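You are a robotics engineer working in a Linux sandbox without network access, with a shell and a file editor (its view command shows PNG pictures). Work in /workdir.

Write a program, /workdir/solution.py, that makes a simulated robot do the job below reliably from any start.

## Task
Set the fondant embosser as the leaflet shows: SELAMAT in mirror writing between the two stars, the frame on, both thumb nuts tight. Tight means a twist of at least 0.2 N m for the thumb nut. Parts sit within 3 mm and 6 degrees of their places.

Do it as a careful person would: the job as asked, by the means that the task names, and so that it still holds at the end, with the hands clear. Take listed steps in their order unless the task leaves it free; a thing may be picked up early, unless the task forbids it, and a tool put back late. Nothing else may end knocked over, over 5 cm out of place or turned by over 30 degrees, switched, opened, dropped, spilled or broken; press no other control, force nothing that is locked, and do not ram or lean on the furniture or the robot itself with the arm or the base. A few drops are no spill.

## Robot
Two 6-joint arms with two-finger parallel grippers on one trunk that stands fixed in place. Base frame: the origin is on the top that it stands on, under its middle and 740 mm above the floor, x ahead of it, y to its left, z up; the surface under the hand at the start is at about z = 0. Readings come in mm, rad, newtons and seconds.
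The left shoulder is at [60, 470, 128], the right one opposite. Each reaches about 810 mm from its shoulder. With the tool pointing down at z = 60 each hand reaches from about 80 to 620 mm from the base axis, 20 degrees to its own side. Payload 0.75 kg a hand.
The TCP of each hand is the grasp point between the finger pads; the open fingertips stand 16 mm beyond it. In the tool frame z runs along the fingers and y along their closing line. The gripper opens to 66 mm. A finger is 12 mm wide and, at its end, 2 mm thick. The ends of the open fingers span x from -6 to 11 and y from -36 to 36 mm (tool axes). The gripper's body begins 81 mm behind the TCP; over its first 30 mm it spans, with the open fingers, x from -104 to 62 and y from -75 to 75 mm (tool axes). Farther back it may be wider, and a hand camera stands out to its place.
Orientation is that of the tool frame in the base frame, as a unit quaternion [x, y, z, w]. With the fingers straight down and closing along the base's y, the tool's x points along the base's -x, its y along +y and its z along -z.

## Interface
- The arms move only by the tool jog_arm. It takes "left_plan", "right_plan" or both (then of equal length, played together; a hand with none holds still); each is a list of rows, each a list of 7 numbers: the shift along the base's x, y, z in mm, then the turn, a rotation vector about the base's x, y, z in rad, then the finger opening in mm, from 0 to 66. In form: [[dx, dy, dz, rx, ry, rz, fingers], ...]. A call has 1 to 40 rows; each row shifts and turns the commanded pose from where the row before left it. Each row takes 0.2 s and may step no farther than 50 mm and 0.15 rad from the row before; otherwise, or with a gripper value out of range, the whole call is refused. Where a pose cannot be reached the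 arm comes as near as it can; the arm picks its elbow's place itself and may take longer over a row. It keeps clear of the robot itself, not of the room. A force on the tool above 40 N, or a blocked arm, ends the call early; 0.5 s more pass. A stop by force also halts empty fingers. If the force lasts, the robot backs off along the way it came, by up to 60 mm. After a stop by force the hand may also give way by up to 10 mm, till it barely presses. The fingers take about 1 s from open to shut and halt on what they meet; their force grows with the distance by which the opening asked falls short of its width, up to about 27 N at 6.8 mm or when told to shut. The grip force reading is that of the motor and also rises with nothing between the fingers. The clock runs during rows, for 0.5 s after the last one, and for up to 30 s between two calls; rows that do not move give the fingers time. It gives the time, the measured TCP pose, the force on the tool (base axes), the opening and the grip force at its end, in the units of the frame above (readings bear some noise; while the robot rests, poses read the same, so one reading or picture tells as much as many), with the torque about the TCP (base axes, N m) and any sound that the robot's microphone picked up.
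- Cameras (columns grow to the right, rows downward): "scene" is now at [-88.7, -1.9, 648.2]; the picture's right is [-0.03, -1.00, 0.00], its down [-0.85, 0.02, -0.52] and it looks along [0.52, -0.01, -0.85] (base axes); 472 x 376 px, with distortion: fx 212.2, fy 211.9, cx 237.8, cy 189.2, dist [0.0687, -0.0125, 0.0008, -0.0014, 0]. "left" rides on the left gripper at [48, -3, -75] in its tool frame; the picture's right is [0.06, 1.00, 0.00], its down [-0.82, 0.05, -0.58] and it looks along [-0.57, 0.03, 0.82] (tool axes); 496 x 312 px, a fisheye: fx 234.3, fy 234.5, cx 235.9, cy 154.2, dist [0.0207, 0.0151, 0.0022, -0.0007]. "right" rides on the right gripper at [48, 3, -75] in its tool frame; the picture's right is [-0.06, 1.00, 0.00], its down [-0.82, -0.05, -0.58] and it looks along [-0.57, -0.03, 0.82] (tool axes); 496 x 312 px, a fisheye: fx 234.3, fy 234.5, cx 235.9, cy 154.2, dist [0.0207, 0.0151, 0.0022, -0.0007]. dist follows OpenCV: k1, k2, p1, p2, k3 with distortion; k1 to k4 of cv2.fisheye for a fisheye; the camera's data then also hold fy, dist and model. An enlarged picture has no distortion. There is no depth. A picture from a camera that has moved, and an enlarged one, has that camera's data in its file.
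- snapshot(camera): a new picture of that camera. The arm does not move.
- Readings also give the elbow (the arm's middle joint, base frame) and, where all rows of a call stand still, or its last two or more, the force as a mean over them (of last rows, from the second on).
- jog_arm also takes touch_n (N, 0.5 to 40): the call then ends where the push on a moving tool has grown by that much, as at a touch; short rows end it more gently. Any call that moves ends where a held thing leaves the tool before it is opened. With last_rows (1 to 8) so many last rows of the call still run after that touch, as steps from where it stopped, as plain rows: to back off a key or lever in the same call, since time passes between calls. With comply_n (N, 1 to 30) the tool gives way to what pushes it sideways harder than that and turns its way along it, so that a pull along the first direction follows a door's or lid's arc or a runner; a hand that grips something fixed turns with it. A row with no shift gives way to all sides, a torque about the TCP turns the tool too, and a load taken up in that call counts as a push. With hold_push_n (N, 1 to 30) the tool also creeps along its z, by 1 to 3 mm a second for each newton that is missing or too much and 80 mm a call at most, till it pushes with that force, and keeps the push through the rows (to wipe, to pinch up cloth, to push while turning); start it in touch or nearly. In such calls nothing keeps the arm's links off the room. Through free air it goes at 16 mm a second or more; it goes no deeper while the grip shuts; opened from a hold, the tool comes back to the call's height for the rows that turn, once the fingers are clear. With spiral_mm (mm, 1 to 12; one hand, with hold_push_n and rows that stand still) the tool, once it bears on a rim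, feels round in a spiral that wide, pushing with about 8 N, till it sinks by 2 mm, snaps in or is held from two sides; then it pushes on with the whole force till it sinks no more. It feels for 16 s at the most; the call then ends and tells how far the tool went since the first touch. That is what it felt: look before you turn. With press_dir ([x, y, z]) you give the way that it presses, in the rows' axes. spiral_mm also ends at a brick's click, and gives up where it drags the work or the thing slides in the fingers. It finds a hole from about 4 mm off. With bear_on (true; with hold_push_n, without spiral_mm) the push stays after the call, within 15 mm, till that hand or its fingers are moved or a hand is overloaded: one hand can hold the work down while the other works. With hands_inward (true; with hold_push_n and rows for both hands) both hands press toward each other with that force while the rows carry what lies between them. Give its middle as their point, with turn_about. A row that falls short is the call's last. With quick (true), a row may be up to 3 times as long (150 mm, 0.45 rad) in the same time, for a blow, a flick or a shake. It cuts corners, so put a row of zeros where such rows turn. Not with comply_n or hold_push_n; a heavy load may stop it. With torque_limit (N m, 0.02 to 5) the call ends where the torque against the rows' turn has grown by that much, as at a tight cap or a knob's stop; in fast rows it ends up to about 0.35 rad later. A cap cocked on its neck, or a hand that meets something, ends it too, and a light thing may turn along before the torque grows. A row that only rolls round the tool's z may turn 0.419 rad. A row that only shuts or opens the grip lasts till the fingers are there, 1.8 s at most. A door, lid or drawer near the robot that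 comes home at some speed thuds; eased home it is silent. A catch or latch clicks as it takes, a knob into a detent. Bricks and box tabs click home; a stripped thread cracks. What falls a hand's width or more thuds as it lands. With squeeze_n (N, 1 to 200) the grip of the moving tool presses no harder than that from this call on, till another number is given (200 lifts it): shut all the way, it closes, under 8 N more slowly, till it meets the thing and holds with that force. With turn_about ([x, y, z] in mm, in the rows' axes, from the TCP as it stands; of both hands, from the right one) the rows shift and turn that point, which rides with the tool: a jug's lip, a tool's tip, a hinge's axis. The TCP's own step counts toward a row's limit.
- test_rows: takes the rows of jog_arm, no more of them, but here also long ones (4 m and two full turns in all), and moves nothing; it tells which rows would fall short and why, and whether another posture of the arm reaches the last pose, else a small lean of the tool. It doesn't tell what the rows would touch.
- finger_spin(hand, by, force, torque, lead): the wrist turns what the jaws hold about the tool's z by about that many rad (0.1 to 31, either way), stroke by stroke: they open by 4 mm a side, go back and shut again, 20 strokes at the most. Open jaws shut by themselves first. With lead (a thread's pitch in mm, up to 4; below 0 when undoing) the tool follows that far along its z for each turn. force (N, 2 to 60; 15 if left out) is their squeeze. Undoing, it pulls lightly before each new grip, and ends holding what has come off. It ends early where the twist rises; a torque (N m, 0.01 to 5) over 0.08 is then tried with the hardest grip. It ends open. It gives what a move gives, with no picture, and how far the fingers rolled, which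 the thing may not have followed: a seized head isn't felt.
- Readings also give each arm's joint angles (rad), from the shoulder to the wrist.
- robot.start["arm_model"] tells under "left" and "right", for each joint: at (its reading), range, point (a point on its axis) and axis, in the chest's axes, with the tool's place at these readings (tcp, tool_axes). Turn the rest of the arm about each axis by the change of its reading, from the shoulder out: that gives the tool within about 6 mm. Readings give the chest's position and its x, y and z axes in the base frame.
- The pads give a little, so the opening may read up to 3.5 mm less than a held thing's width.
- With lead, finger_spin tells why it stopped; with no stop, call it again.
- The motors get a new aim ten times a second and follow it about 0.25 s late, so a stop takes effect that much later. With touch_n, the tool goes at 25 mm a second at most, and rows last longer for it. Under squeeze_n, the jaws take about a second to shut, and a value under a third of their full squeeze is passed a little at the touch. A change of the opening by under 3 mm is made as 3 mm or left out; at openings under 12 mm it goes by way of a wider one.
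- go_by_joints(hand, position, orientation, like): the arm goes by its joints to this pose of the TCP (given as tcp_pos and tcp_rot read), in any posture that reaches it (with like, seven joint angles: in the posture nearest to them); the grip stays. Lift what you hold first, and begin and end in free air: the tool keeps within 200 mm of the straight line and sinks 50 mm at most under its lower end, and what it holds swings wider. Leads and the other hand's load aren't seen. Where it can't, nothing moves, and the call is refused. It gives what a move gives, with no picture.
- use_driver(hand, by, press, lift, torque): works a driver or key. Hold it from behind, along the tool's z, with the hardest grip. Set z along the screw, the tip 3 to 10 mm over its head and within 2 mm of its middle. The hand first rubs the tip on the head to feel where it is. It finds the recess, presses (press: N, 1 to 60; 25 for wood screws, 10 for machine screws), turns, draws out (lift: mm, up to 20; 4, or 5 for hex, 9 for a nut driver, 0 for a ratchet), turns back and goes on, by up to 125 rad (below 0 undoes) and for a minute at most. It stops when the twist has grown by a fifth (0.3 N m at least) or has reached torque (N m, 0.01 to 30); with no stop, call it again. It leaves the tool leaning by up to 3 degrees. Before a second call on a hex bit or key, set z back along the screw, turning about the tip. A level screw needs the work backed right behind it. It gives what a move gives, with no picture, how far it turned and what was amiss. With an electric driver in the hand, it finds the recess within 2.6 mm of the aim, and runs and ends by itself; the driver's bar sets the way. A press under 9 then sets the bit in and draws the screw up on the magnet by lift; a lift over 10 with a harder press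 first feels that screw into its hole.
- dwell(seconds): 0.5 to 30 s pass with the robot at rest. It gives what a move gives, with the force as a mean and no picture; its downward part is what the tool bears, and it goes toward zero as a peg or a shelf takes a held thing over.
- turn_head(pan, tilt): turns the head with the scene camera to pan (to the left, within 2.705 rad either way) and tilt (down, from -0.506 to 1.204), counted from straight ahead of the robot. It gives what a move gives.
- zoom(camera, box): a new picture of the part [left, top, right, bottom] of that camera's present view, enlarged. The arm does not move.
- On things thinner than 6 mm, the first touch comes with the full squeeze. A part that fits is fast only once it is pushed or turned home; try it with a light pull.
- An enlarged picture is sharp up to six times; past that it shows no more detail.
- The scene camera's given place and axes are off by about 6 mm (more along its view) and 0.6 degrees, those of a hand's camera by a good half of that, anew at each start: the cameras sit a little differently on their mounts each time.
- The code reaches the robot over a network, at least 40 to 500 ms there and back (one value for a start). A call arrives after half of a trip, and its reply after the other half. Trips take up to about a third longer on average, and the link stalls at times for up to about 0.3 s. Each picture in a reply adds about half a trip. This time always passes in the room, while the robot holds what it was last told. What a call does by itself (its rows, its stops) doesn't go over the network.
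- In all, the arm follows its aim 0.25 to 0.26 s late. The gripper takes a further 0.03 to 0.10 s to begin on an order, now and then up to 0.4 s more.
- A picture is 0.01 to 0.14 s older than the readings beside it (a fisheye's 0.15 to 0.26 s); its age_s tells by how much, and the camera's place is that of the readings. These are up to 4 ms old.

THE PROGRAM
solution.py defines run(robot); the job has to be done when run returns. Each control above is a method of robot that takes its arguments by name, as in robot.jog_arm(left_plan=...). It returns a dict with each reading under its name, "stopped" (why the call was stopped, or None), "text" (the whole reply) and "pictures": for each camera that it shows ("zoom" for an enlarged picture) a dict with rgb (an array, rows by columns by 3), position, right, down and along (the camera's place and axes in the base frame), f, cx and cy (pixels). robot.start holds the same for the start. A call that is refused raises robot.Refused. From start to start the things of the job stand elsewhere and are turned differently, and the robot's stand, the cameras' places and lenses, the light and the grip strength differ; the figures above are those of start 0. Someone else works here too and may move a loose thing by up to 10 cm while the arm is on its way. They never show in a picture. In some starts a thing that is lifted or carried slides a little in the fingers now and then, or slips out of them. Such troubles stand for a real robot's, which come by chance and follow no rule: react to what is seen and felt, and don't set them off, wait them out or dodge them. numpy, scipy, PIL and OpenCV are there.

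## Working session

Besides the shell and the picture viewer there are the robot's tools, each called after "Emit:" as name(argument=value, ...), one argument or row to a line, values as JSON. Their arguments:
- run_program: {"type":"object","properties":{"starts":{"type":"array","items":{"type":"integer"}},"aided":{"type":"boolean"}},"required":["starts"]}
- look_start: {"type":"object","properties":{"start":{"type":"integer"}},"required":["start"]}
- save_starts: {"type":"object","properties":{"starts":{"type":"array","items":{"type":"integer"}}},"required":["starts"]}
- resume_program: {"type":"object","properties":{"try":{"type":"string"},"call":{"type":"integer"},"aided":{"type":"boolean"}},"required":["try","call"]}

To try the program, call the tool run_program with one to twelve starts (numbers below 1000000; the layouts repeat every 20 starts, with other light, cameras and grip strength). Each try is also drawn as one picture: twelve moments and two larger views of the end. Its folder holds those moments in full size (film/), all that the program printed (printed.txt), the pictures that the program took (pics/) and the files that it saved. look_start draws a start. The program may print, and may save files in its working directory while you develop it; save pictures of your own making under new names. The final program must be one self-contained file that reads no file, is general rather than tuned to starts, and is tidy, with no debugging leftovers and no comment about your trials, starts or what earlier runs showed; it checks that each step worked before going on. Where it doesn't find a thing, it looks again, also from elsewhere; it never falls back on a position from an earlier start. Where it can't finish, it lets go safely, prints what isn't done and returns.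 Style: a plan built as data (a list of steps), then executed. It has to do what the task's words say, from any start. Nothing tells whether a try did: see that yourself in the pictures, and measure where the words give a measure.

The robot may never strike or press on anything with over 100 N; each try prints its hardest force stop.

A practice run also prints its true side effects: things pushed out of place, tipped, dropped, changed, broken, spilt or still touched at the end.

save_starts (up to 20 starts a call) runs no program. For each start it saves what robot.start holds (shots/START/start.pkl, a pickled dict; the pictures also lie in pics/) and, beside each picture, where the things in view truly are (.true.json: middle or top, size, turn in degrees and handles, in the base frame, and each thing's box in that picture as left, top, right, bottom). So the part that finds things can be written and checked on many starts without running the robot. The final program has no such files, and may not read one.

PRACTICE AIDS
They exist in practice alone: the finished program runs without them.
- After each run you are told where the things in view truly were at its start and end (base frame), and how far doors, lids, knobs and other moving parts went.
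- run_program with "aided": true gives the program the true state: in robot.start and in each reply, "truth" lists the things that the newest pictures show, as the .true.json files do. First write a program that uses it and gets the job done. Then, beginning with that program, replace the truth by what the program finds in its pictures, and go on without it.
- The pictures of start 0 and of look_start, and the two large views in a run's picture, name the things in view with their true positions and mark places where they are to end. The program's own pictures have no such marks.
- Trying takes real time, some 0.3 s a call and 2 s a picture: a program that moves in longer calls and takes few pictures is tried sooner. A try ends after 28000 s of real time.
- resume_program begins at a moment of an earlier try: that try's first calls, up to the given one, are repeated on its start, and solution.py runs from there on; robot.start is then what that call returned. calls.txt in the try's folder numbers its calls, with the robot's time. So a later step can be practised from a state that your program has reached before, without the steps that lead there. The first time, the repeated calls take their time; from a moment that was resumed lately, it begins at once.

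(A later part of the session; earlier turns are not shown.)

```bash
cd /workdir && cat src/g_job.py
```

```text
# ---------------------------------------------------------------- the job

HANDS_FREE, FIRST_LOOK = ("free_hands", "both hands"), ("survey", "the parts")
PLAN = [
    HANDS_FREE,
    FIRST_LOOK,
    ("calibrate", "left"),
    ("calibrate", "right"),
    *[("seat", seat) for seat in TILE_SEATS],
    ("survey", "the row of tiles"),
    ("seat", FRAME_SEAT),
    *[(verb, seat) for seat in NUT_SEATS for verb in ("seat", "tighten")],
    ("survey", "the finished embosser"),
]
PATIENCE = 24
STROKE_END, TWIST_WANTED, TWIST_ENOUGH = 2.7, 0.35, 0.255
OVERTURNED_NUT = pose(turn(np.pi * X), (0, 0, NUT_TOP + COLLAR))


def name_of(step):
    return f"{step[0]} {getattr(step[1], 'name', step[1])}"


class Job:
    def __init__(self, robot):
        self.robot, self.arms = robot, {side: Arm(robot, side) for side in ("left", "right")}
        self.world = World([arm.pivots[0] for arm in self.arms.values()])
        self.surveyor = Surveyor(robot, self.world)
        self.out, self.finished, self.effort = list(self.arms.values()), set(), collections.Counter()
        self.load = self.grip = self.spare = None
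        self.misses, self.twists = 0, collections.Counter()

    def open_steps(self):
        """A part counts as seated only for as long as it is seen to be."""
        return [step for step in PLAN if (self.world.at_seat(step[1]) is None if step[0] == "seat"
                                          else name_of(step) not in self.finished)]

    def next_step(self):
        """The first open step, till patience with it runs out. Only a nut that won't tighten holds nothing up."""
        for step in self.open_steps():
            if self.effort[name_of(step)] < PATIENCE:
                return step
            if step[0] != "tighten":
                break
        return None

    def do(self, step):
        """After a step that fails, the hands are freed and everything is found anew."""
        name = name_of(step)
        note("STEP", name, SPY[0].n, SPY[0].time)  # DBG
        try:
            getattr(self, step[0])(step[1])
            self.finished.add(name)
            self.effort[name] = self.effort[name] + 1 if step[0] == "seat" else 0
        except (Trouble, self.robot.Refused, ValueError, LookupError, cv2.error) as trouble:
            print(f"{name}: {trouble}")
            note("TROUBLE", trouble, "" if isinstance(trouble, Trouble) else __import__("traceback").format_exc())  # DBG
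            for arm in self.out:
                arm.mishaps.append(arm.tool_at(arm.aim))
            self.effort[name] += 3
            self.finished -= {name_of(HANDS_FREE), name_of(FIRST_LOOK)}

    # the steps of the plan

    def free_hands(self, _):
        """Sets down whatever is still held, and parks the arms."""
        for arm in self.out:
            if self.load is not None and arm.holding:
                self.set_aside(arm)
        self.load = None
        self.park()

    def survey(self, _):
        self.park()
        self.surveyor.survey()

    def calibrate(self, side):
        """Shows the hand's camera its own fingertips, and the bed from three sides."""
        arm, way = self.arms[side], 1 if side == "left" else -1
        self.park(but=arm)
        arm.opening, found = 38.0, False
        for x, y, z, yaw in ((0, 120, 190, -way), (-60, 90, 140, 0), (0, 70, 110, way), (-20, 150, 120, -way)):
            arm.goto(self.world.bed @ flat(x, way * y, z, yaw * np.pi / 2) @ pose(DOWN))
            view = arm.look()
            if not found:
                found, view = arm.find_fingertips(view), None
            if found:
                self.see_bed(arm, view or arm.look())
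        if not found:
            raise Trouble("the camera doesn't show the fingertips")

    def seat(self, seat):
        """Takes the part one leg nearer to its seat. A part that is in the way or can't be read is stood up first."""
        world = self.world
        thing, goal = world.next_part(seat), world.bed @ seat.pose
        if thing is None:
            return self.look_round(goal[:3, 3])
        if thing.doubt is not SURE and world.over_bed(*thing.pose[:2, 3]):
            return self.inspect(thing)
        if world.clamped(thing):
            raise Trouble("the part is clamped out of its place")
        leg = first_leg(world, self.arms.values(), thing, goal if thing.kind == seat.kind else None)
        if leg is None and thing.doubt is not SURE:
            return self.inspect(thing)
        if leg is None:
            raise Trouble("no hand can bring the part")
        note("leg", thing.kind, leg.arm.side, leg.last, thing.pose[:3, 3], "tilt", np.degrees(tilt_of(thing.pose)), leg.end[:3, 3], "lean", np.degrees(np.arccos(-leg.grasp.pose[2, 2])), leg.grasp.width)  # DBG
        thing.pose = leg.start
        if not self.pick(leg.arm, thing, leg.grasp):
            return
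        if not leg.last:
            return self.put_down(leg.arm, leg.end)
        self.finished.discard(name_of(("tighten", seat)))
        self.twists[seat.name] = 0
        self.insert(leg.arm, seat, inv(world.bed) @ leg.end)
        self.let_go(leg.arm)
        leg.arm.lower(-5)
        self.see_on_bed(leg.arm, thing, spread(1.5, 3, 0.02, 0.02))
        note("  SEATED", offset_from(goal, thing))  # DBG

    def tighten(self, seat):
        """Runs the nut down, pulls it tight, and sees that it bears on the frame.

        The twist that the wrist feels includes some 0.04 N m of its own friction. Where the fingers slip first, each
        new grip takes the nut a little farther, so less is asked from pull to pull.
        """
        nut = self.world.at_seat(seat)
        arm = self.nearest_arm(nut)
        if norm(arm.tool[:3, 3] - nut.pose[:3, 3]) > 30 and not self.inspect(nut):
            raise Trouble("the nut is gone")
        if self.twists[seat.name] < TWIST_ENOUGH and any(self.run_down(arm, nut) for _ in range(12)):
            for wanted in np.linspace(TWIST_WANTED, TWIST_ENOUGH, 7):
                self.twists[seat.name] = max(self.twists[seat.name], self.pull_tight(arm, nut))
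                if self.twists[seat.name] > wanted:
                    break
        if not self.inspect(nut) or offset_from(self.world.bed @ seat.pose, nut)[2] > 2.5:
            self.twists[seat.name] = 0
        note("  NUT END", offset_from(self.world.bed @ seat.pose, nut))  # DBG
        if self.twists[seat.name] < TWIST_ENOUGH:
            raise Trouble("the nut is not tight on the frame")

    # looking with a hand

    def look_here(self, arm):
        """Seeks what is lacking with the hand's camera, where it is; tells whether anything was found."""
        view, before = arm.look().behind([], arm.fingers()), len(self.world.things)
        record("handview", SPY[0].n, view.camera, cv2.imencode(".png", view.covered)[1], self.world.board, self.world.bed, self.world.leaflet, [(t.kind, t.pose) for t in self.world.things], SPY[0].truth)  # DBG
        self.surveyor.take_in_wood(view)
        self.surveyor.search(view, 1.1)
        if self.world.lacking()["frame"]:
            self.surveyor.find_frame(arm.look(FIELD).behind([], arm.fingers()), 1.28)
        return len(self.world.things) > before

    def look_round(self, near):
        """Seeks what is lacking with the hands' cameras, looking across the table, first near this place."""
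        stands = [(arm, np.array([x, np.sign(arm.pivots[0][1]) * 190, 170]), way)
                  for arm in self.arms.values() for x in (240, 400) for way in (-1, 1)]
        for arm, at, way in sorted(stands, key=lambda stand: norm(stand[1] + 130 * stand[2] * Y - near)):
            self.park(but=arm)
            self.travel(arm, flat(*at, way * np.pi / 2) @ pose(DOWN), 66)
            if self.look_here(arm):
                return
        raise Trouble("the part is nowhere to be seen")

    def first_sight(self, arm, thing):
        """Makes sure of a thing from above it. If it isn't there as expected, it is sought, by turns: from here and
        then with the scene camera, or with both hands from elsewhere."""
        at, view = thing.pose[:3, 3], self.look_at(arm, thing)
        try:
            self.see(arm, thing, thing.doubt + arm.doubt(at), view, [OVERTURNED_NUT] * (thing.kind == "nut"))
        except Trouble:
            self.world.things.remove(thing)
            self.misses += 1
            if thing.kind == "frame" or self.misses % 2 and not self.look_here(arm):
                raise
            if not self.misses % 2:
                self.look_round(at)
            return False
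        if thing.kind in TILES:
            reading, clear = view.behind([], arm.fingers()).read_glyph(thing.pose, SURE)
            note("  read", reading.kind, clear)  # DBG
            if clear and (reading.kind != thing.kind or norm(offset_from(reading.pose, thing)[3:]) > 1):
                self.world.rename(thing, reading.kind)
                thing.pose = reading.pose
                self.see(arm, thing, SURE, view)
        return True

    def inspect(self, thing):
        """Takes a close look at how a part lies; tells whether it is there."""
        arm, at = self.nearest_arm(thing), thing.pose[:3, 3]
        self.park(but=arm)
        inward = -np.sign(arm.pivots[0][1]) * np.pi / 2
        self.travel(arm, flat(*at[:2], CLEAR_HEIGHT + 5, yaw_of(self.world.bed) + inward) @ pose(DOWN), 50)
        if not self.first_sight(arm, thing):
            return False
        if self.world.over_bed(*thing.pose[:2, 3]):
            self.see_on_bed(arm, thing, SURE)
        thing.doubt = SURE
        return True

    def see_bed(self, arm, view):
        """The bed's pose as this hand has it; the sight also mends what is known of the arm's fault."""
        bed, (shape, parts) = self.world.bed, self.world.bed_now()
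        view = view.behind(self.world.blocks(*parts), arm.fingers())
        fit = view.fit(shape, bed, arm.doubt(bed[:3, 3]), 2 if arm.sights else 10)
        note("  bed", SPY[0].n, fit.share, step_between(arm.tool, bed @ inv(fit.pose) @ arm.tool))  # DBG
        if fit.share < (0.5 if len(arm.sights) > 3 else 0.6):
            raise Trouble("the bed is not where it was")
        seen = inv(arm.tool) @ fit.pose
        arm.learn(fit, bed)
        if len(arm.sights) > 3:
            self.world.move_bed(arm.tool @ seen)
        return arm.tool @ seen

    def look_at(self, arm, thing):
        return arm.look(apply(thing.pose, corners(np.add(thing.shape.bounds, [[-20], [20]]))))

    def see(self, arm, thing, cov, view=None, other_ways=()):
        """Mends the thing's pose from a picture of the hand's camera; it may also lie in one of the other ways."""
        view = (view or self.look_at(arm, thing)).behind(self.world.covers(thing), arm.fingers())
        fits = [view.fit(thing.shape, thing.pose @ way, cov) for way in (np.eye(4), *other_ways)]
        fit = max(fits, key=lambda fit: fit.share)
        note("  see", thing.kind, SPY[0].n, fit.share, step_between(thing.pose, fit.pose))  # DBG
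        if fit.share < (0.53 if thing.kind == "nut" else 0.58):
            raise Trouble("the part is not where it was")
        thing.pose = fit.pose

    def see_on_bed(self, arm, thing, cov):
        """Measures the thing against the bed, both in one picture, and gives its pose as this hand has it."""
        view = arm.look()
        self.see(arm, thing, cov, view)
        from_hand = inv(arm.tool) @ thing.pose
        bed = self.see_bed(arm, view)
        thing.pose = self.world.bed @ inv(bed) @ arm.tool @ from_hand
        return arm.tool @ from_hand

    def see_load(self, arm):
        """Measures how the load sits in the fingers, and gives the picture. Taken askew, it may have turned square."""
        if not arm.holding:
            raise Trouble("the part has slipped out of the fingers")
        view, askew = arm.look(), squaring(self.grip, Y)
        square = inv(self.grip) @ pose(turn(askew), 12 * Z) @ raised(self.grip, -12)
        self.load.pose = arm.tool @ self.grip
        self.see(arm, self.load, spread(2.5, 2.5, 0.04, 0.02), view, [square] * (norm(askew) > 0.15))
        self.grip = inv(arm.tool) @ self.load.pose
        return view

    # moving

    def nearest_arm(self, thing):
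        return min(self.arms.values(), key=lambda arm: norm(arm.pivots[0] - thing.pose[:3, 3]))

    def park(self, but=None):
        for arm in self.out:
            if arm is not but:
                self.travel(arm, flat(300, np.sign(arm.pivots[0][1]) * 390, 300) @ pose(DOWN), 66)
        self.out = [but] if but else []

    def travel(self, arm, end, opening=None):
        """Goes up, across and down to the pose. The fingers change only up there, and the hand turns only away from
        the leaflet and the trunk."""
        if arm.tool[2, 3] < CLEAR_HEIGHT - 10:
            arm.goto(moved(arm.tool, 20 * way_out(arm.tool)), aloft(arm.tool))
        if opening is not None:
            arm.opening = float(opening)
        high = [arm.tool, end if end[2, 3] >= CLEAR_HEIGHT else aloft(end)]
        farthest = 340 if self.load is not None and self.load.kind == "frame" else 420
        inner = [moved(T, (np.clip(T[0, 3], 200, farthest) - T[0, 3],)) for T in high]
        stops = high[:1]
        for T in (*inner, high[1], end):
            if T is end or norm(step_between(stops[-1], T)) > 3 and arm.joints_for(T) is not None:
                stops.append(T)
        arm.goto(*stops[1:])

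    def pick(self, arm, thing, grasp):
        """Looks at the thing from above and from close by, then grips it, unless it lies otherwise than planned."""
        self.park(but=arm)
        planned, kind, was_sure = thing.pose, thing.kind, thing.doubt is SURE
        self.travel(arm, aloft(planned @ grasp.pose), grasp.width + SPARE_OPENING)
        if not self.first_sight(arm, thing):
            return False
        thing.doubt, change = SURE, step_between(planned, thing.pose)
        if norm(change[3:]) > 0.15 or norm(change[:3]) > 7 and not was_sure or thing.kind != kind:
            return False
        tool = thing.pose @ grasp.pose
        arm.goto(moved(tool, 26 * way_out(tool)), stride=25)
        self.see(arm, thing, SURE)
        tool = thing.pose @ grasp.pose
        arm.settle(moved(tool, 22 * way_out(tool)), np.eye(4), (1.2, 3, 0.025, 0.025), tries=3)
        arm.goto(moved(tool, 1.5 * way_out(tool)), stride=10)
        arm.settle(tool, np.eye(4), (1.3, 1.0, 0.02, 0.03), tries=6)
        self.spare = arm.opening
        arm.grip(0)
        note("  width", arm.width)  # DBG
        if not -4.5 < arm.width - grasp.width < 2:
            arm.grip(self.spare)
            raise Trouble("the fingers missed the part")
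        self.load, self.grip, self.misses = thing, inv(arm.tool) @ thing.pose, 0
        self.grip[1, 3] = inv(grasp.pose)[1, 3]
        return True

    def let_go(self, arm):
        self.load.pose = arm.tool @ self.grip
        arm.grip(self.spare)
        self.load = None

    def put_down(self, arm, end):
        thing = self.load
        self.travel(arm, raised(end, 22) @ inv(self.grip))
        self.see_load(arm)
        arm.goto(raised(end, 4) @ inv(self.grip), stride=10)
        arm.settle(end, self.grip, (2.5, 1.5, 0.03, 0.06), above=3, tries=3)
        arm.lower((arm.tool @ self.grip)[2, 3] - end[2, 3] + 2)
        self.let_go(arm)
        thing.pose = fallen(thing.kind, thing.pose, sole(thing.kind, end))
        arm.goto(moved(arm.tool, 20 * way_out(arm.tool)), aloft(arm.tool), stride=25)
        self.see(arm, thing, spread(3, 1.5, 0.01, 0.05))

    def set_aside(self, arm):
        """Lowers the load, as it hangs, onto a free place, or failing that onto what lies below, and lets go."""
        T = arm.tool @ self.grip
        lowest = np.r_[T[:2, 3], sole(self.load.kind, T)]
        ends = [moved(arm.tool, spot + 10 * Z - lowest) for spot in self.world.free_spots(self.load, [arm])]
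        ends = [end for end in ends if arm.joints_for(end) is not None]
        if ends and not self.effort[name_of(HANDS_FREE)]:
            self.travel(arm, ends[-1])
            arm.lower(12)
        else:
            arm.touch_down()
        self.let_go(arm)

    def insert(self, arm, seat, place):
        """Lines the load up with its seat, both seen in one picture, and lowers it lightly till it is home.
        Lower down the load is partly hidden, so there it is always sought from how it was held higher up.
        Fingertips that stand out below it meet the bed first, so then it is let go that much short."""
        foot, plain_grip = corners(self.load.shape.bounds)[::2], self.grip
        self.travel(arm, raised(self.world.bed @ place, seat.rim + seat.hover) @ inv(self.grip))
        for _ in range(14):
            self.grip = plain_grip
            goal = self.see_bed(arm, self.see_load(arm)) @ place
            held = arm.tool @ self.grip
            height, highest = held[2, 3] - goal[2, 3], apply(inv(goal) @ held, foot)[:, 2].max()
            short = max(0, PLATE_TOP - apply(place @ inv(plain_grip), 16 * Z)[2])
            note("  OFF", step_between(goal, held), highest)  # DBG
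            if height < seat.home + short:
                return
            if height > seat.rim + 10:
                plain_grip = self.grip
                arm.goto(raised(goal, seat.rim + 5) @ inv(self.grip), stride=10)
            elif highest > seat.rim - 0.5:
                if height < seat.rim + 2:
                    arm.lower(height - seat.rim - 4)
                arm.settle(raised(goal, seat.rim), self.grip, seat.slack, above=4, tries=6)
                arm.lower((arm.tool @ self.grip)[2, 3] - goal[2, 3] - seat.rim + 5)
            elif highest > max(14, height + 4):
                arm.goto(raised(goal, 19) @ inv(self.grip), stride=5, free=False)
            elif height > 12:
                arm.wiggle_to(raised(goal, 8) @ inv(self.grip))
            elif height > 5 + short:
                arm.goto(raised(goal, short - 1) @ inv(self.grip), stride=5, free=False)
            else:
                arm.lower(height - short + 2)
        raise Trouble("the part doesn't go home")

    # turning a nut

    def take_nut(self, arm, nut, angle, aside):
        """Rolls the open hand to this angle, and shuts it on the nut with the wrist's axis so far aside of it."""
        arm.opening = 39.0
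        arm.relax()
        arm.roll(angle)
        self.see(arm, nut, spread(2, 2, 0.01, 0.001), arm.look())
        grasp = pose(DOWN, (aside, 0, NUT_TOP + 1))
        tool = flat(*nut.pose[:3, 3], yaw_of(arm.tool @ inv(grasp))) @ grasp
        note("  NUT", nut.pose[:3, 3], step_between(arm.tool, tool))  # DBG
        if norm(arm.tool[:3, 3] - tool[:3, 3]) > 8:
            arm.goto(raised(tool, 2), stride=10)
        arm.settle(tool, np.eye(4), (0.8, 1.2, 0.025, 0.05), tries=5)
        arm.grip(0)

    def run_down(self, arm, nut):
        """One stroke, as far as the wrist goes; tells whether the nut came to a stop.
        The open fingers wind back above the nut, where they catch on neither it nor the tiles."""
        arm.lower(arm.tool[2, 3] - nut.pose[2, 3] - NUT_TOP - 21)
        self.take_nut(arm, nut, -STROKE_END, 0)
        arm.lower(1)
        stopped = arm.roll(STROKE_END, 40, torque_limit=0.15)
        arm.grip(39)
        return stopped

    def pull_tight(self, arm, nut):
        """A short turn with the middle of the pads, which grips best; gives the twist that it reached."""
        self.take_nut(arm, nut, np.clip(arm.rolled - 0.15, -STROKE_END, STROKE_END - 0.4), 3.3)
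        twist = arm.twist_home(TWIST_WANTED)
        arm.grip(39)
        return twist


def run(robot):
    job = Job(robot)
    while step := job.next_step():
        job.do(step)
    job.do(HANDS_FREE)
    undone = [name_of(step) for step in job.open_steps()]
    print(f"Not done: {'; '.join(undone)}" if undone else "The embosser is set.")
```

```bash
cd /workdir && cat src/f_survey.py
```

```text
# ---------------------------------------------------------------- finding the parts

FIELD = [(x, y, z) for x, half in ((30, 360), (130, 590), (600, 590)) for y in (-half, half) for z in (0, 40)]
MIDDLE = (325, 0)
BEHIND_TRUNK = ((-60, -55, 0), (66, 55, 12))

# The ways in which a tile may lie: upright, on its side, upside down, or leaning on something.
# Each has an oddness, and its tilts and spins in degrees.
STANCES = [(0, [(0, 0)]), (1, [(90, 0)]), (1, [(180, 0)]),
           (2, list(itertools.product(range(15, 180, 15), range(0, 180, 15))))]
YAWS = np.arange(-3.14, 3.13, 0.262)


def largest_patch(mask):
    count, labels, stats, _ = cv2.connectedComponentsWithStats(mask.astype(np.uint8))
    return np.argwhere(labels == 1 + stats[1:, 4].argmax())[:, ::-1] if count > 1 else np.zeros((0, 2), int)


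def lying(middle, yaw, tilt, spin):
    """The pose of a small part with its middle at this point; its tilt and its spin are in degrees."""
    return flat(*middle, yaw) @ pose(turn(np.radians(tilt) * X)) @ flat(0, 0, -14, np.radians(spin))


def along_sight(view, T, length):
    """The covariance of a pose whose distance from the camera may be off by this length."""
    ray = np.r_[length * unit(T[:3, 3] - view.camera[:3, 3]), 0, 0, 0]
    return np.outer(ray, ray)


class Surveyor:
    def __init__(self, robot, world):
        self.robot, self.world, self.correction = robot, world, np.eye(4)
        self.lens = self.first_image = None

    def survey(self):
        """Finds everything anew with the scene camera."""
        if self.lens is None:
            self.robot.turn_head(pan=0.0, tilt=1.0)
            self.lens = self.robot.snapshot(camera="scene")["pictures"]["scene"]
        self.read_scene(self.panorama())

    def read_scene(self, view):
        world = self.world
        if world.board is None:
            self.find_board(view)
            self.first_image = view.image
        self.find_bed(view)
        self.take_in_wood(view)
        view.compare(self.first_image)
        self.find_leaflet(view)
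        known, world.things = {seat.name: world.at_seat(seat) for seat in SEATS}, []
        self.find_frame(view, 0.7, known[FRAME_SEAT.name])
        for seat in (*NUT_SEATS, *TILE_SEATS):
            self.check_seat(view, seat, known[seat.name])
        self.search(view, 0.72)

    def panorama(self):
        """One large picture of the field, put together from enlarged ones."""
        points, f = apply(inv(camera_pose(self.lens)), FIELD), 1300
        left, top, right, bottom = zoom_box(self.lens, points, 0)
        outline = f * points[:, :2] / points[:, 2:]
        origin, size = outline.min(0), np.ptp(outline, axis=0).astype(int).tolist()
        rgb = np.zeros((size[1], size[0], 3), np.uint8)
        for y in np.linspace(top, bottom - 63, 2 + (bottom - top - 64) // 58).astype(int).tolist():
            for x in np.linspace(left, right - 79, 2 + (right - left - 80) // 74).astype(int).tolist():
                part = self.robot.zoom(camera="scene", box=[x, y, x + 79, y + 63])["pictures"]["zoom"]
                scale = f / part["f"]
                warp = np.c_[scale * np.eye(2), -scale * np.array([part["cx"], part["cy"]]) - origin]
                cv2.warpAffine(part["rgb"], warp, size, rgb, cv2.INTER_LINEAR, cv2.BORDER_TRANSPARENT)
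        picture = {"rgb": rgb, "f": f, "cx": -origin[0], "cy": -origin[1]}
        record("pano", {**part, **picture, "rgb": cv2.imencode(".png", rgb)[1]}, self.correction, self.world.board, self.world.bed, [(t.kind, t.pose, t.doubt is SURE) for t in self.world.things], SPY[0].truth)  # DBG
        return View(picture, self.correction @ camera_pose(self.lens))

    def take_in_wood(self, view):
        """Other colours are told from that of the board."""
        wood = view.region(self.world.board, BOARD) & (self.marked(view).covered == 0)
        if wood.any():
            view.wood = np.median(view.image[wood][::7], 0)

    def marked(self, view, kind="?"):
        """The view without the known things that might be taken for this kind of part.
        The bed is as pale as a tile, so only a change of its look tells of one on it."""
        def hulls(blocks):
            return [apply(T, corners(np.add(box, [[-2], [2]]))) for T, box in blocks if T is not None]

        world = self.world
        unlike = [thing for thing in world.things if kind == "nut" != thing.kind]
        if kind == "nut":
            view = view.behind([(world.bed, BED[0])])
        else:
            view = view.behind([], hulls([(world.bed, SHAPES["bed"].bounds)]))
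            if view.changed is not None:
                view.covered[view.covered > 0] = np.where(view.changed, FILLED, BARE)[view.covered > 0]
        return view.behind([], hulls([(world.leaflet, SHAPES["leaflet"].bounds), (np.eye(4), BEHIND_TRUNK)]
                                     + world.blocks(*unlike)))

    # the large things

    def find_flat(self, view, shape, z, cov, depths=(0,)):
        """Seeks a large thing that lies at height z anywhere on the table, first as seen from above."""
        top = view.from_above(z + BOARD_TOP)
        found = [guess for yaw in np.arange(-4, 5) * 0.3
                 for guess in top.guesses(shape, flat(*MIDDLE, z, yaw), spread(70, 0.1, 1e-4, 0.12), 3)]
        fits = [top.fit(shape, T, spread(8, 0.1, 1e-4, 0.03), 2) for _, T in sorted(found, key=lambda f: -f[0])[:8]]
        starts = [moved(fit.pose, depth * view.camera[:3, 2])
                  for fit in sorted(fits, key=lambda fit: -fit.share)[:3] for depth in depths]
        return max((view.fit(shape, T, cov) for T in starts), key=lambda fit: fit.share)

    def level_on(self, view, T, z):
        """Mends the camera's place from a thing that is known to lie level at this height, and gives its pose."""
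        level = flat(*T[:2, 3], z, yaw_of(T))
        self.correction, view.camera = (level @ inv(T) @ place for place in (self.correction, view.camera))
        return level

    def find_board(self, view):
        """The board also tells how the camera is tilted; the bed, with its many edges, best tells how far it is."""
        fit = self.find_flat(view, SHAPES["board"], 0, spread(8, 6, 0.012, 0.01), (-30, -15, 0, 15, 30))
        note("board", fit.share, step_between(np.eye(4), fit.pose))  # DBG
        if fit.share < 0.45:
            raise Trouble("the board is nowhere to be seen")
        board = self.level_on(view, fit.pose, 0)
        self.find_bed(view)
        bed = self.world.bed
        fit = view.fit(SHAPES["bed"], bed, spread(1, 0.5, 0.002, 0.01) + along_sight(view, bed, 12))
        if fit.share > 0.7:
            board = self.level_on(view, fit.pose, BOARD_TOP) @ inv(bed) @ board
            board = self.level_on(view, view.fit(SHAPES["board"], board, spread(3, 0.3, 0.008, 0.01)).pose, 0)
        self.world.board = board

    def find_bed(self, view):
        world, (shape, parts), fit = self.world, self.world.bed_now(), None
        if world.bed is not None:
            covers = [block for thing in world.seated() if thing not in parts for block in thing.blocks]
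            fit = view.behind(covers).fit(shape, world.bed, spread(4, 0.5, 0.002, 0.03))
        if fit is None or fit.share < 0.5:
            fit = self.find_flat(view, shape, BOARD_TOP, spread(3, 0.5, 0.002, 0.015))
        note("bed", fit.share, step_between(np.eye(4), fit.pose))  # DBG
        if fit.share < 0.35:
            raise Trouble("the bed is nowhere to be seen")
        world.move_bed(fit.pose)

    def find_leaflet(self, view):
        """The leaflet is the one large white thing off the board; it leans back from its lower edge."""
        self.world.leaflet = None
        top = self.marked(view).from_above(4)
        white = (top.pale > 0.75) & ~top.region(self.world.board, BOARD)
        white = cv2.morphologyEx(white.astype(np.uint8), cv2.MORPH_CLOSE, np.ones((3, 3)))
        patch = largest_patch(cv2.morphologyEx(white, cv2.MORPH_OPEN, np.ones((3, 27))))
        if len(patch) > 500:
            ends = top.on_level(cv2.approxPolyDP(cv2.convexHull(patch), 3, True), 4)
            a, b = min(zip(ends, np.roll(ends, 1, 0)), key=lambda e: (e[0] + e[1])[0] - norm(e[0] - e[1]))
            T = flat(*(a + b) / 2, np.arctan((a - b)[0] / (b - a)[1])) @ pose(turn(0.35 * Y))
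            self.world.leaflet = view.fit(SHAPES["leaflet"], T, spread(15, 0.5, 0.01, 0.02)).pose

    def find_frame(self, view, least, known=None):
        """The frame is the one large purple thing. It may lie at any height, or lean with one rail on something,
        but it neither floats nor sinks in."""
        def merit(fit):
            gap = gap_to(obstacles, apply(fit.pose, SHAPES["frame"].edges[:, :3] * (1, 1, 0)))
            ends = view.refine(SHAPES["frame ends"], fit.pose, fit.pose, fit.cov)
            return fit.share + ends.share / 2 + fit.pose[2, 2] / 5 - max(0, -3 - gap, gap - 8) / 30

        leaflet = [apply(T, corners(SHAPES["leaflet"].bounds)) for T in [self.world.leaflet] if T is not None]
        top, obstacles, fits = view.behind([], leaflet).from_above(30), self.world.obstacles(), []
        patch = largest_patch(cv2.erode(np.uint8(top.purple > 0.7), np.ones((3, 3))))
        if len(patch) < 500:
            return
        outline = view.project(top.on_level(cv2.boxPoints(cv2.minAreaRect(patch)), 30))
        for z, roll in itertools.product((4, 18, 30, 44, 58), np.arange(-4, 5) * 0.27):
            ring = view.on_level(outline, z)
            length = max(np.diff(ring, axis=0), key=norm)
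            T = flat(*ring.mean(0), np.arctan(-length[0] / (length[1] + 1e-9))) @ pose(turn(roll * Y))
            fits.append(view.fit(SHAPES["frame"], T @ flat(0, 0, -FRAME_TOP / 2), spread(4, 6, 0.08, 0.02)))
        fit = max(fits, key=merit)
        self.dbg = [(merit(f), f) for f in fits]  # DBG
        note("frame", fit.share, step_between(np.eye(4), fit.pose))  # DBG
        frame = Thing("frame", fit.pose, spread(3, 4, 0.04, 0.01))
        same = known and norm(np.diff(view.project(np.array([known.pose[:3, 3], fit.pose[:3, 3]])), axis=0)) < 14
        if merit(fit) > least:
            self.world.things.append(known if same else frame)

    # the small things

    def check_seat(self, view, seat, known):
        """A part that a hand has seen seated stays so for as long as this picture agrees."""
        world, goal = self.world, self.world.bed @ seat.pose
        doubt = spread(1, 3 if seat.kind == "nut" else 1, 0.01, 0.015)
        view = view.behind(world.covers(None))
        fit = view.fit(SHAPES[seat.kind], known.pose if known else goal, doubt, 2)
        off = offset_from(goal, Thing(seat.kind, fit.pose))
        if fit.share < 0.5 or norm(off[:2]) > 3 or norm(off[3:]) > 0.09:
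            return
        if seat.kind == "nut":
            agrees = fit.share > 0.6
        else:
            agrees = known is not None or fit.share > 0.6 and view.read_glyph(fit.pose, doubt, 3)[0].kind == seat.kind
        note("  seat", seat.kind, agrees, fit.share, step_between(goal, fit.pose))  # DBG
        if agrees:
            world.things.append(known or Thing(seat.kind, fit.pose, 4 * doubt if seat.kind == "nut" else FROM_AFAR))

    def search(self, view, least):
        """Adds the tiles and nuts that the view shows with at least this score; of too many, only the best."""
        world, top = self.world, view.from_above(26)
        grid = top.on_level(np.indices(top.size).T, 26)
        for kind in [kind for kind in ("nut", "?") if world.lacking()[kind] > 0]:
            tried, found = np.uint8(~world.on_table(grid)).reshape(top.covered.shape), []
            for _ in range(world.lacking()[kind] + 3):
                marked = self.marked(view, kind)
                top = marked.from_above(26)
                mask = np.float32(top.amber > 0.6 if kind == "nut" else (top.pale > 0.75) + 2 * (top.purple > 0.6))
                heat = (cv2.GaussianBlur(mask, (0, 0), 5) - 1.2 * cv2.GaussianBlur(mask, (0, 0), 16)) * (tried == 0)
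                _, peak, _, pixel = cv2.minMaxLoc(heat)
                if peak < (0.1 if world.lacking()[kind] > 0 else 0.3):
                    break
                cv2.circle(tried, pixel, 8, 1, -1)
                note("  peak", kind, peak, top.on_level(pixel, 26))  # DBG
                score, thing = self.identify(marked, kind, top.on_level(pixel, 26)[0])
                if score > least:
                    thing.pose = world.resting(thing.shape, thing.pose, view.camera[:3, 3])
                    world.things.append(thing)
                    found.append((score, thing))
            for _, thing in sorted(found, key=lambda f: (f[1].kind != "?", f[0]))[:max(0, -world.lacking()[kind])]:
                world.things.remove(thing)

    def identify(self, view, kind, point):
        """The tile or nut near this point, lying in the way that fits best, and its score."""
        middle = view.on_level(view.project(point), self.world.level(*point[:2]) + 14)[0]
        return self.identify_nut(view, middle) if kind == "nut" else self.identify_tile(view, middle)

    def identify_nut(self, view, middle):
        """A nut's outline tells little of how it lies, so unless it plainly stands upright, every way is tried."""
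        rough, near, fine = (view.close_up(middle, scale) for scale in (1, 2, 4))
        found = []
        for tilt in range(0, 181, 15):
            for yaw in YAWS if tilt % 180 else [0]:
                T = rough.explains("nut", lying(middle, yaw, tilt, 0), 11)[1]
                cov = spread(1.5, 1, 0.12 if tilt % 180 else 0.02, 0.12) + along_sight(view, T, 6)
                fit = fine.fit(SHAPES["nut"], T, cov, 1)
                area = near.explains("nut", fit.pose)[0]
                found.append(Reading(1.4 * fit.share + area / 1500 - 0.05 * bool(tilt % 180), "nut", fit.pose))
            best = max(found, key=lambda reading: reading.score)
            if best.score > 1.42:
                break
        thing = Thing("nut", best.pose, FROM_AFAR)
        thing.dbg = ("nut", round(np.degrees(tilt_of(thing.pose))), round(best.score, 2), len(found))  # DBG
        note("  found nut", thing.dbg)  # DBG
        return best.score, thing

    def identify_tile(self, view, middle):
        rough, fine, found = view.close_up(middle, 1), view.close_up(middle, 2), []
        dbg = []  # DBG
        for oddness, stances in STANCES:
            poses = [lying(middle, yaw, tilt, spin) for tilt, spin in stances for yaw in YAWS]
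            guesses = sorted((rough.explains("?", T, 11) for T in poses), key=lambda guess: -guess[0])
            starts = []
            for _, T in guesses[:4 + len(guesses) // 20]:
                if all(norm(offset_from(other, Thing("?", T))[3:]) > 0.2 + 0.1 * oddness for other in starts):
                    starts.append(T)
            found += [self.examine(fine, T, oddness) for T in starts[:10]]
            dbg.append(max(found[-len(starts[:10]):], key=lambda f: f[0])[1].dbg)  # DBG
            score, thing = max(found, key=lambda f: f[0])
            if score > 1.33 and thing.kind != "?" and not self.world.over_bed(*middle[:2], 10):
                break
        note("  found", thing.kind, float(score), *dbg)  # DBG
        return score, thing

    def examine(self, view, T, oddness):
        """The tile that fits best near this pose, and its score."""
        cov = spread(1.5, 1, 0.12 if oddness > 1 else 0.02, 0.12) + along_sight(view, T, 8)
        reading, clear = view.read_glyph(view.rate("?", T, cov).pose, cov, 3)
        kind = reading.kind if clear and self.world.lacking()[reading.kind] > 0 else "?"
        thing = Thing(kind, reading.pose, FROM_AFAR)
        thing.dbg = (kind, round(np.degrees(tilt_of(thing.pose))), round(reading.score, 2), round(100 * np.diff(getattr(view, "rival", (0, 0)))[0]))  # DBG
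        return reading.score - 0.06 * oddness, thing
```

```bash
cd /workdir && cat src/c_view.py
```

```text
# ---------------------------------------------------------------- finding a shape's pose in a picture

Fit = collections.namedtuple("Fit", "pose share cov")
Reading = collections.namedtuple("Reading", "score kind pose")

# What may be known of a pixel beforehand: that it shows no part, that it shows one, or that it tells nothing.
BARE, FILLED, HIDDEN = 1, 2, 3


def camera_pose(picture):
    axes = Rotation.from_matrix(np.c_[picture["right"], picture["down"], picture["along"]]).as_matrix()
    return pose(axes, picture["position"])


def zoom_box(picture, points, least):
    """The part of a camera's whole view that shows these points, which are given in the camera's axes."""
    ray = points[:, :2] / np.maximum(points[:, 2:], 1)
    r = np.linalg.norm(ray, axis=1, keepdims=True) + 1e-9
    k = picture["dist"]
    if picture["model"] == "fisheye":
        bent = np.arctan(r) * np.polyval([k[3], k[2], k[1], k[0], 1], np.arctan(r) ** 2)
    else:
        bent = r * np.polyval([k[1], k[0], 1], np.minimum(r * r, 3))
    size = np.array(picture["rgb"].shape[1::-1])
    pixels = np.clip(ray / r * bent * (picture["f"], picture["fy"]) + (picture["cx"], picture["cy"]), 0, size)
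    low, high = pixels.min(0), pixels.max(0)
    half = np.minimum(np.maximum(high - low, least), size) / 2
    middle = np.clip((low + high) / 2, half, size - half)
    return [int(v) for v in np.r_[middle - half, middle + half]]


class View:
    """An enlarged picture, with the best knowledge of where its camera stood."""

    def __init__(self, picture, camera):
        self.rgb, self.camera = picture["rgb"], camera
        self.f, self.centre = picture["f"], np.array([picture["cx"], picture["cy"]])
        self.size = np.array(self.rgb.shape[1::-1])
        self.image = cv2.GaussianBlur(self.rgb.astype(np.float32) + 14, (0, 0), 0.7)
        self.covered, self.blocks = np.zeros(self.rgb.shape[:2], np.uint8), []
        self.wood, self.scale, self.changed = np.array([230, 195, 145]), 1.0, None

    def project(self, points):
        p = apply(inv(self.camera), points)
        return self.f * p[..., :2] / np.maximum(p[..., 2:], 1) + self.centre

    def on_level(self, pixels, z):
        """The points at height z that these pixels show."""
        rays = np.c_[(np.reshape(pixels, (-1, 2)) - self.centre) / self.f, np.ones(np.size(pixels) // 2)]
        rays = rays @ self.camera[:3, :3].T
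        return self.camera[:3, 3] + rays * (z - self.camera[2, 3]) / rays[:, 2:]

    def paint(self, canvas, points, value):
        points = points[apply(inv(self.camera), points)[:, 2] > 10]
        if len(points) > 2:
            hull = cv2.convexHull(np.round(np.clip(self.project(points), -8000, 8000) * 8).astype(np.int32))
            cv2.fillConvexPoly(canvas, hull, value, shift=3)

    def behind(self, blocks, hulls=()):
        """This view without what the blocks (each a pose and a box) and the hulls (each a set of points) hide."""
        view = copy.copy(self)
        view.covered, view.blocks = self.covered.copy(), self.blocks + list(blocks)
        for points in hulls:
            self.paint(view.covered, points, HIDDEN)
        return view

    def region(self, T, box):
        """The pixels that a box with this pose takes up."""
        canvas = np.zeros_like(self.covered)
        self.paint(canvas, apply(T, corners(box)), 1)
        return canvas > 0

    def resampled(self, camera, distance, scale, width, height):
        """What lies this far in front of another camera, as that would show it at so many pixels a mm."""
        centre = np.array([width, height]) / 2
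        plane = np.dstack([(np.indices((width, height)).T - centre) / scale, np.full((height, width), distance)])
        grid = np.float32(self.project(apply(camera, plane)))
        rgb = cv2.remap(self.rgb, grid, None, cv2.INTER_LINEAR, borderMode=cv2.BORDER_REPLICATE)
        view = View({"rgb": rgb, "f": scale * distance, "cx": centre[0], "cy": centre[1]}, camera)
        view.covered = cv2.remap(self.covered, grid, None, cv2.INTER_NEAREST, borderValue=HIDDEN)
        view.blocks, view.wood, view.scale = self.blocks, self.wood, scale
        return view

    def from_above(self, z):
        return self.resampled(pose(np.c_[-Y, -X, -Z], (330, 0, z + 10000)), 10000, 0.5, 600, 300)

    def close_up(self, point, scale):
        ray = point - self.camera[:3, 3]
        camera = moved(self.camera, np.r_[0, 0, 0, Rotation.align_vectors(ray, self.camera[:3, 2])[0].as_rotvec()])
        return self.resampled(camera, norm(ray), scale, 72 * scale, 72 * scale)

    # by colour

    def clue(self, values):
        """Values from 0 to 1; a half, which tells nothing, where the picture is covered."""
        return np.float32(np.where(self.covered == HIDDEN, 0.5, np.clip(values, 0, 1) * (self.covered != BARE)))

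    def purple(self):
        """Where glare washes the colour out, less of it counts as much."""
        glare = 1 + np.clip((self.image[..., 0] - 200) / 20, 0, 3)
        return self.clue(glare * (np.log(self.image) @ (1.4, -3.5, 2.1) - 0.15))

    def pale(self):
        """What is purple or paler than the board's wood. A tile's shaded side may be neither."""
        red, green, blue = np.log(self.image / self.wood).transpose(2, 0, 1)
        pale = np.minimum.reduce([6 * (blue - red) - 0.25, 25 * (green - red) + 0.3, 3 * blue + 2])
        return self.clue(0.27 + 0.73 * np.maximum.reduce([pale, 2 * self.purple - 0.4, self.covered == FILLED]))

    def amber(self):
        """What is more yellow than both the board's wood and its own surroundings; glints on it are filled in."""
        _, green, blue = np.log(self.image / self.wood).transpose(2, 0, 1)
        tint = np.uint8(np.clip(200 * (green - blue), 0, 255))
        tint = cv2.morphologyEx(tint, cv2.MORPH_CLOSE, self.disc(3.5))
        return self.clue((tint - np.float32(cv2.medianBlur(tint, len(self.disc(35))))) / 40 - 0.4)

    def dark(self):
        """Spots that are darker than their surroundings, and about as wide as a nut's bore."""
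        light = cv2.morphologyEx(np.log(self.image[..., 0]), cv2.MORPH_CLOSE, self.disc(0.6))
        return self.clue(1.5 * cv2.morphologyEx(light, cv2.MORPH_BLACKHAT, self.disc(4)))

    def compare(self, earlier):
        """Notes what has another hue than in an earlier image, or is brighter; a mere shadow is no change."""
        gain = cv2.GaussianBlur(np.log(self.image / earlier), (0, 0), 1)
        red, _, blue = (gain - np.median(gain[::9, ::9], (0, 1))).transpose(2, 0, 1)
        self.changed = (np.abs(red - blue) > 0.035 - 0.1 * np.minimum(red, 0)) | (blue > 0.03)

    def disc(self, radius):
        return cv2.getStructuringElement(cv2.MORPH_ELLIPSE, (1 + 2 * round(radius * self.scale),) * 2)

    def sketch(self, kind, T):
        """A small part as it would show in the colours: its whole outline, and its glyph or the mouth of its bore."""
        shape, (outline, ink) = SHAPES[kind], np.zeros((2, *self.covered.shape), np.float32)
        height = (self.camera[:3, 3] - T[:3, 3]) @ T[:3, 2]
        for bar in apply(T, [BORE + np.clip(height, 0, NUT_TOP) * Z] if kind == "nut" else shape.bars):
            self.paint(ink, bar, 0.45 if kind == "?" else 0.85)
        for solid in shape.solids:
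            self.paint(outline, apply(T, solid), 1)
        if height < BODY_TOP and kind != "nut":
            ink *= 1 - outline
        return np.maximum(outline, ink), ink

    def explains(self, kind, T, leeway=0):
        """How many pixels' colours the part explains, if it may shift by the leeway, and the pose that does so."""
        inner = np.s_[leeway:self.size[1] - leeway, leeway:self.size[0] - leeway]
        clues = [(self.amber, 1), (self.dark, 9)] if kind == "nut" else [(self.pale, 1), (self.purple, 2.5)]
        gain = sum(weight * (2 * cv2.matchTemplate(clue, drawn[inner], cv2.TM_CCORR) - np.sum(drawn[inner] ** 2))
                   for (clue, weight), drawn in zip(clues, self.sketch(kind, T)))
        _, best, _, shift = cv2.minMaxLoc(gain)
        pixel = norm(T[:3, 3] - self.camera[:3, 3]) / self.f
        return best * pixel ** 2, moved(T, self.camera[:3, :2] @ np.subtract(shift, leeway) * pixel)

    def rate(self, kind, T, cov):
        """How well a tile near this pose suits both the edges and the colours."""
        fit = self.refine(SHAPES[kind], T, T, cov)
        area = self.close_up(apply(T, 14 * Z), 2).explains(kind, fit.pose)[0]
        return Reading(fit.share + area / 1000, kind, fit.pose)

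    def read_glyph(self, T, cov, count=12):
        """The best reading of a tile out of so many that suit its colours, and whether no other comes near."""
        near = self.close_up(apply(T, BODY_TOP * Z), 3)
        guesses = sorted(((*near.explains(glyph, T @ flat(0, 0, 0, yaw), 4), glyph) for glyph in GLYPHS
                          for yaw in ((0,) if glyph in "S*" else (0, np.pi))), key=lambda guess: -guess[0])
        best, rival, *_ = sorted((self.rate(glyph, T, cov) for _, T, glyph in guesses[:count]), key=lambda r: -r.score)
        self.rival = rival.score, best.score  # DBG
        return best, best.score > rival.score + 0.05

    # by edges

    def edges_of(self, shape, T):
        """For the shape's edges in view: their pixels, their normals, and how a step of the pose moves them."""
        edges = shape.facing(apply(inv(T), self.camera[:3, 3]))
        points = apply(T, edges[:, :3])
        pixels = self.project(points)
        cell = np.clip(pixels, 0, self.size - 1).astype(int)
        shown = (pixels > 4).all(1) & (pixels < self.size - 5).all(1) & (self.covered[cell[:, 1], cell[:, 0]] < HIDDEN)
        for place, box in self.blocks:
            shown &= ~ray_hits_box(apply(inv(place), self.camera[:3, 3]), apply(inv(place), points), box, -0.5)
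        edges, points, pixels = edges[shown], points[shown], pixels[shown]
        by_shift = np.stack([self.project(points + 0.01 * axis) - pixels for axis in (X, Y, Z)], 2) / 0.01
        along = unit((by_shift @ (edges[:, 3:6] @ T[:3, :3].T)[..., None])[..., 0] + 1e-9)
        by_turn = np.cross((points - T[:3, 3])[:, None], by_shift)
        return pixels, np.c_[along[:, 1], -along[:, 0]], np.concatenate([by_shift, by_turn], 2)

    def edges_near(self, pixels, normals, reach):
        """The offsets and strengths of the picture's clearest edges along each normal."""
        out, aside = np.arange(-reach - 4, reach + 5), np.linspace(-2.5, 2.5, 5)
        grid = (pixels[:, None, None] + out[:, None, None] * normals[:, None, None]
                + aside[:, None] * (normals[:, ::-1] * (-1, 1))[:, None, None])
        grid = grid.reshape(len(pixels), -1, 2).astype(np.float32)
        profile = cv2.remap(self.image, grid[..., 0], grid[..., 1], cv2.INTER_LINEAR, borderMode=cv2.BORDER_REPLICATE)
        profile = profile.reshape(len(pixels), len(out), len(aside), 3).mean(2)
        profile /= profile.mean(1, keepdims=True)
        slope = np.linalg.norm(profile[:, 2:] - profile[:, :-2], axis=2) / 2
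        before, here, after = slope[:, 2:-4], slope[:, 3:-3], slope[:, 4:-2]
        sharp = (here - 0.7 * np.minimum(slope[:, :-6], slope[:, 6:])) / profile[:, 4:-4].mean(2)
        sharp = np.maximum(sharp - 0.003, 0)
        peak = (here >= before) & (here > after)
        strength = peak * sharp / (sharp + 0.03)
        offset = out[4:-4] + peak * 0.5 * (before - after) / np.minimum(before - 2 * here + after, -1e-6)
        best = np.argsort(-strength, axis=1)[:, :max(3, reach // 2)]
        return np.take_along_axis(offset, best, 1), np.take_along_axis(strength, best, 1)

    def edge_maps(self):
        """For eight directions of the normal: how clear an edge lies near each pixel."""
        across, down = (cv2.Sobel(np.log(self.image), -1, *d, scale=1 / 8) for d in ((1, 0), (0, 1)))
        slopes = [np.linalg.norm(across * np.cos(a) + down * np.sin(a), axis=2) for a in np.arange(8) * np.pi / 8]
        maps = []
        for k, slope in enumerate(slopes):
            clear = np.maximum(slope - 1.5 * slopes[k - 4] - 0.7 * cv2.blur(slope, (7, 7)), 0).astype(np.float32)
            maps.append(cv2.GaussianBlur(cv2.dilate(clear / (clear + 0.03), np.ones((3, 3))), (0, 0), 1.5))
        return np.array(maps)

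    def guesses(self, shape, T, cov, keep):
        """The poses round T whose edges fall best on the picture's, each with its score."""
        pixels, normals, moves = self.edges_of(shape, T)
        if len(pixels) < 15:
            return []
        some = np.linspace(0, len(pixels) - 1, min(len(pixels), 120)).astype(int)
        pixels, normals, moves = pixels[some], normals[some], moves[some] @ np.linalg.cholesky(cov)
        ways = np.round(np.arctan2(normals[:, 1], normals[:, 0]) * 8 / np.pi).astype(int) % 8
        across = np.einsum("na,nak->nk", normals, moves)
        widths, axes = np.linalg.svd(across / np.sqrt(len(some)), full_matrices=False)[1:]
        count = int(np.clip(4 * np.prod(np.maximum(1, widths)), 50, 40000))
        draws = np.random.default_rng(0).normal(size=(count, 6)) * np.clip(widths, 0.01, 1.2) @ axes
        at = np.clip(pixels.ravel() + draws @ moves.reshape(-1, 6).T + 0.5, 0, np.tile(self.size - 1, len(some)))
        at = at.astype(int)
        scores = self.edge_maps[ways, at[:, 1::2], at[:, ::2]].mean(1) - 0.002 * (draws ** 2).sum(1)
        found = []
        while len(found) < keep and scores.max() > 0:
            best = scores.argmax()
            found.append((scores[best], moved(T, np.linalg.cholesky(cov) @ draws[best])))
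            scores[np.linalg.norm((draws - draws[best]) @ axes.T * widths, axis=1) < 4] = -1
        return found

    def refine(self, shape, T, expected, cov):
        """Draws the pose onto the picture's edges; the share tells how much of the shape found an edge."""
        belief, known, share = np.linalg.inv(cov), np.zeros((6, 6)), 0.0
        for reach, widths in ((10, (4, 3, 2.2)), (6, (2, 1.5, 1.2)), (4, (1.0, 0.8, 0.8))):
            pixels, normals, moves = self.edges_of(shape, T)
            if len(pixels) < 15:
                return Fit(expected, 0.0, cov)
            across = np.einsum("na,nak->nk", normals, moves)
            offsets, strengths = self.edges_near(pixels, normals, reach)
            step, pull = np.zeros(6), belief @ step_between(T, expected)
            for width in np.repeat(widths, 2):
                weights = strengths * np.exp(-0.5 * ((offsets - (across @ step)[:, None]) / width) ** 2)
                weights /= weights.sum(1, keepdims=True) + 0.15
                trust = 0.15 / width ** 2
                known = trust * (across.T * weights.sum(1)) @ across
                step = np.linalg.solve(known + belief, trust * across.T @ (weights * offsets).sum(1) + pull)
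                share = float(weights.sum(1).mean())
            T = moved(T, step)
        return Fit(T, share, np.linalg.inv(known + belief))

    def fit(self, shape, expected, cov, tries=4):
        """The shape's pose, sought as far round the expected one as the covariance allows."""
        def merit(fit):
            step = step_between(expected, fit.pose)
            return fit.share - min(0.1, 0.004 * step @ np.linalg.solve(cov, step))

        starts = [expected] + [T for _, T in self.guesses(shape, expected, cov, tries)]
        return max((self.refine(shape, T, expected, cov) for T in starts), key=merit)
```

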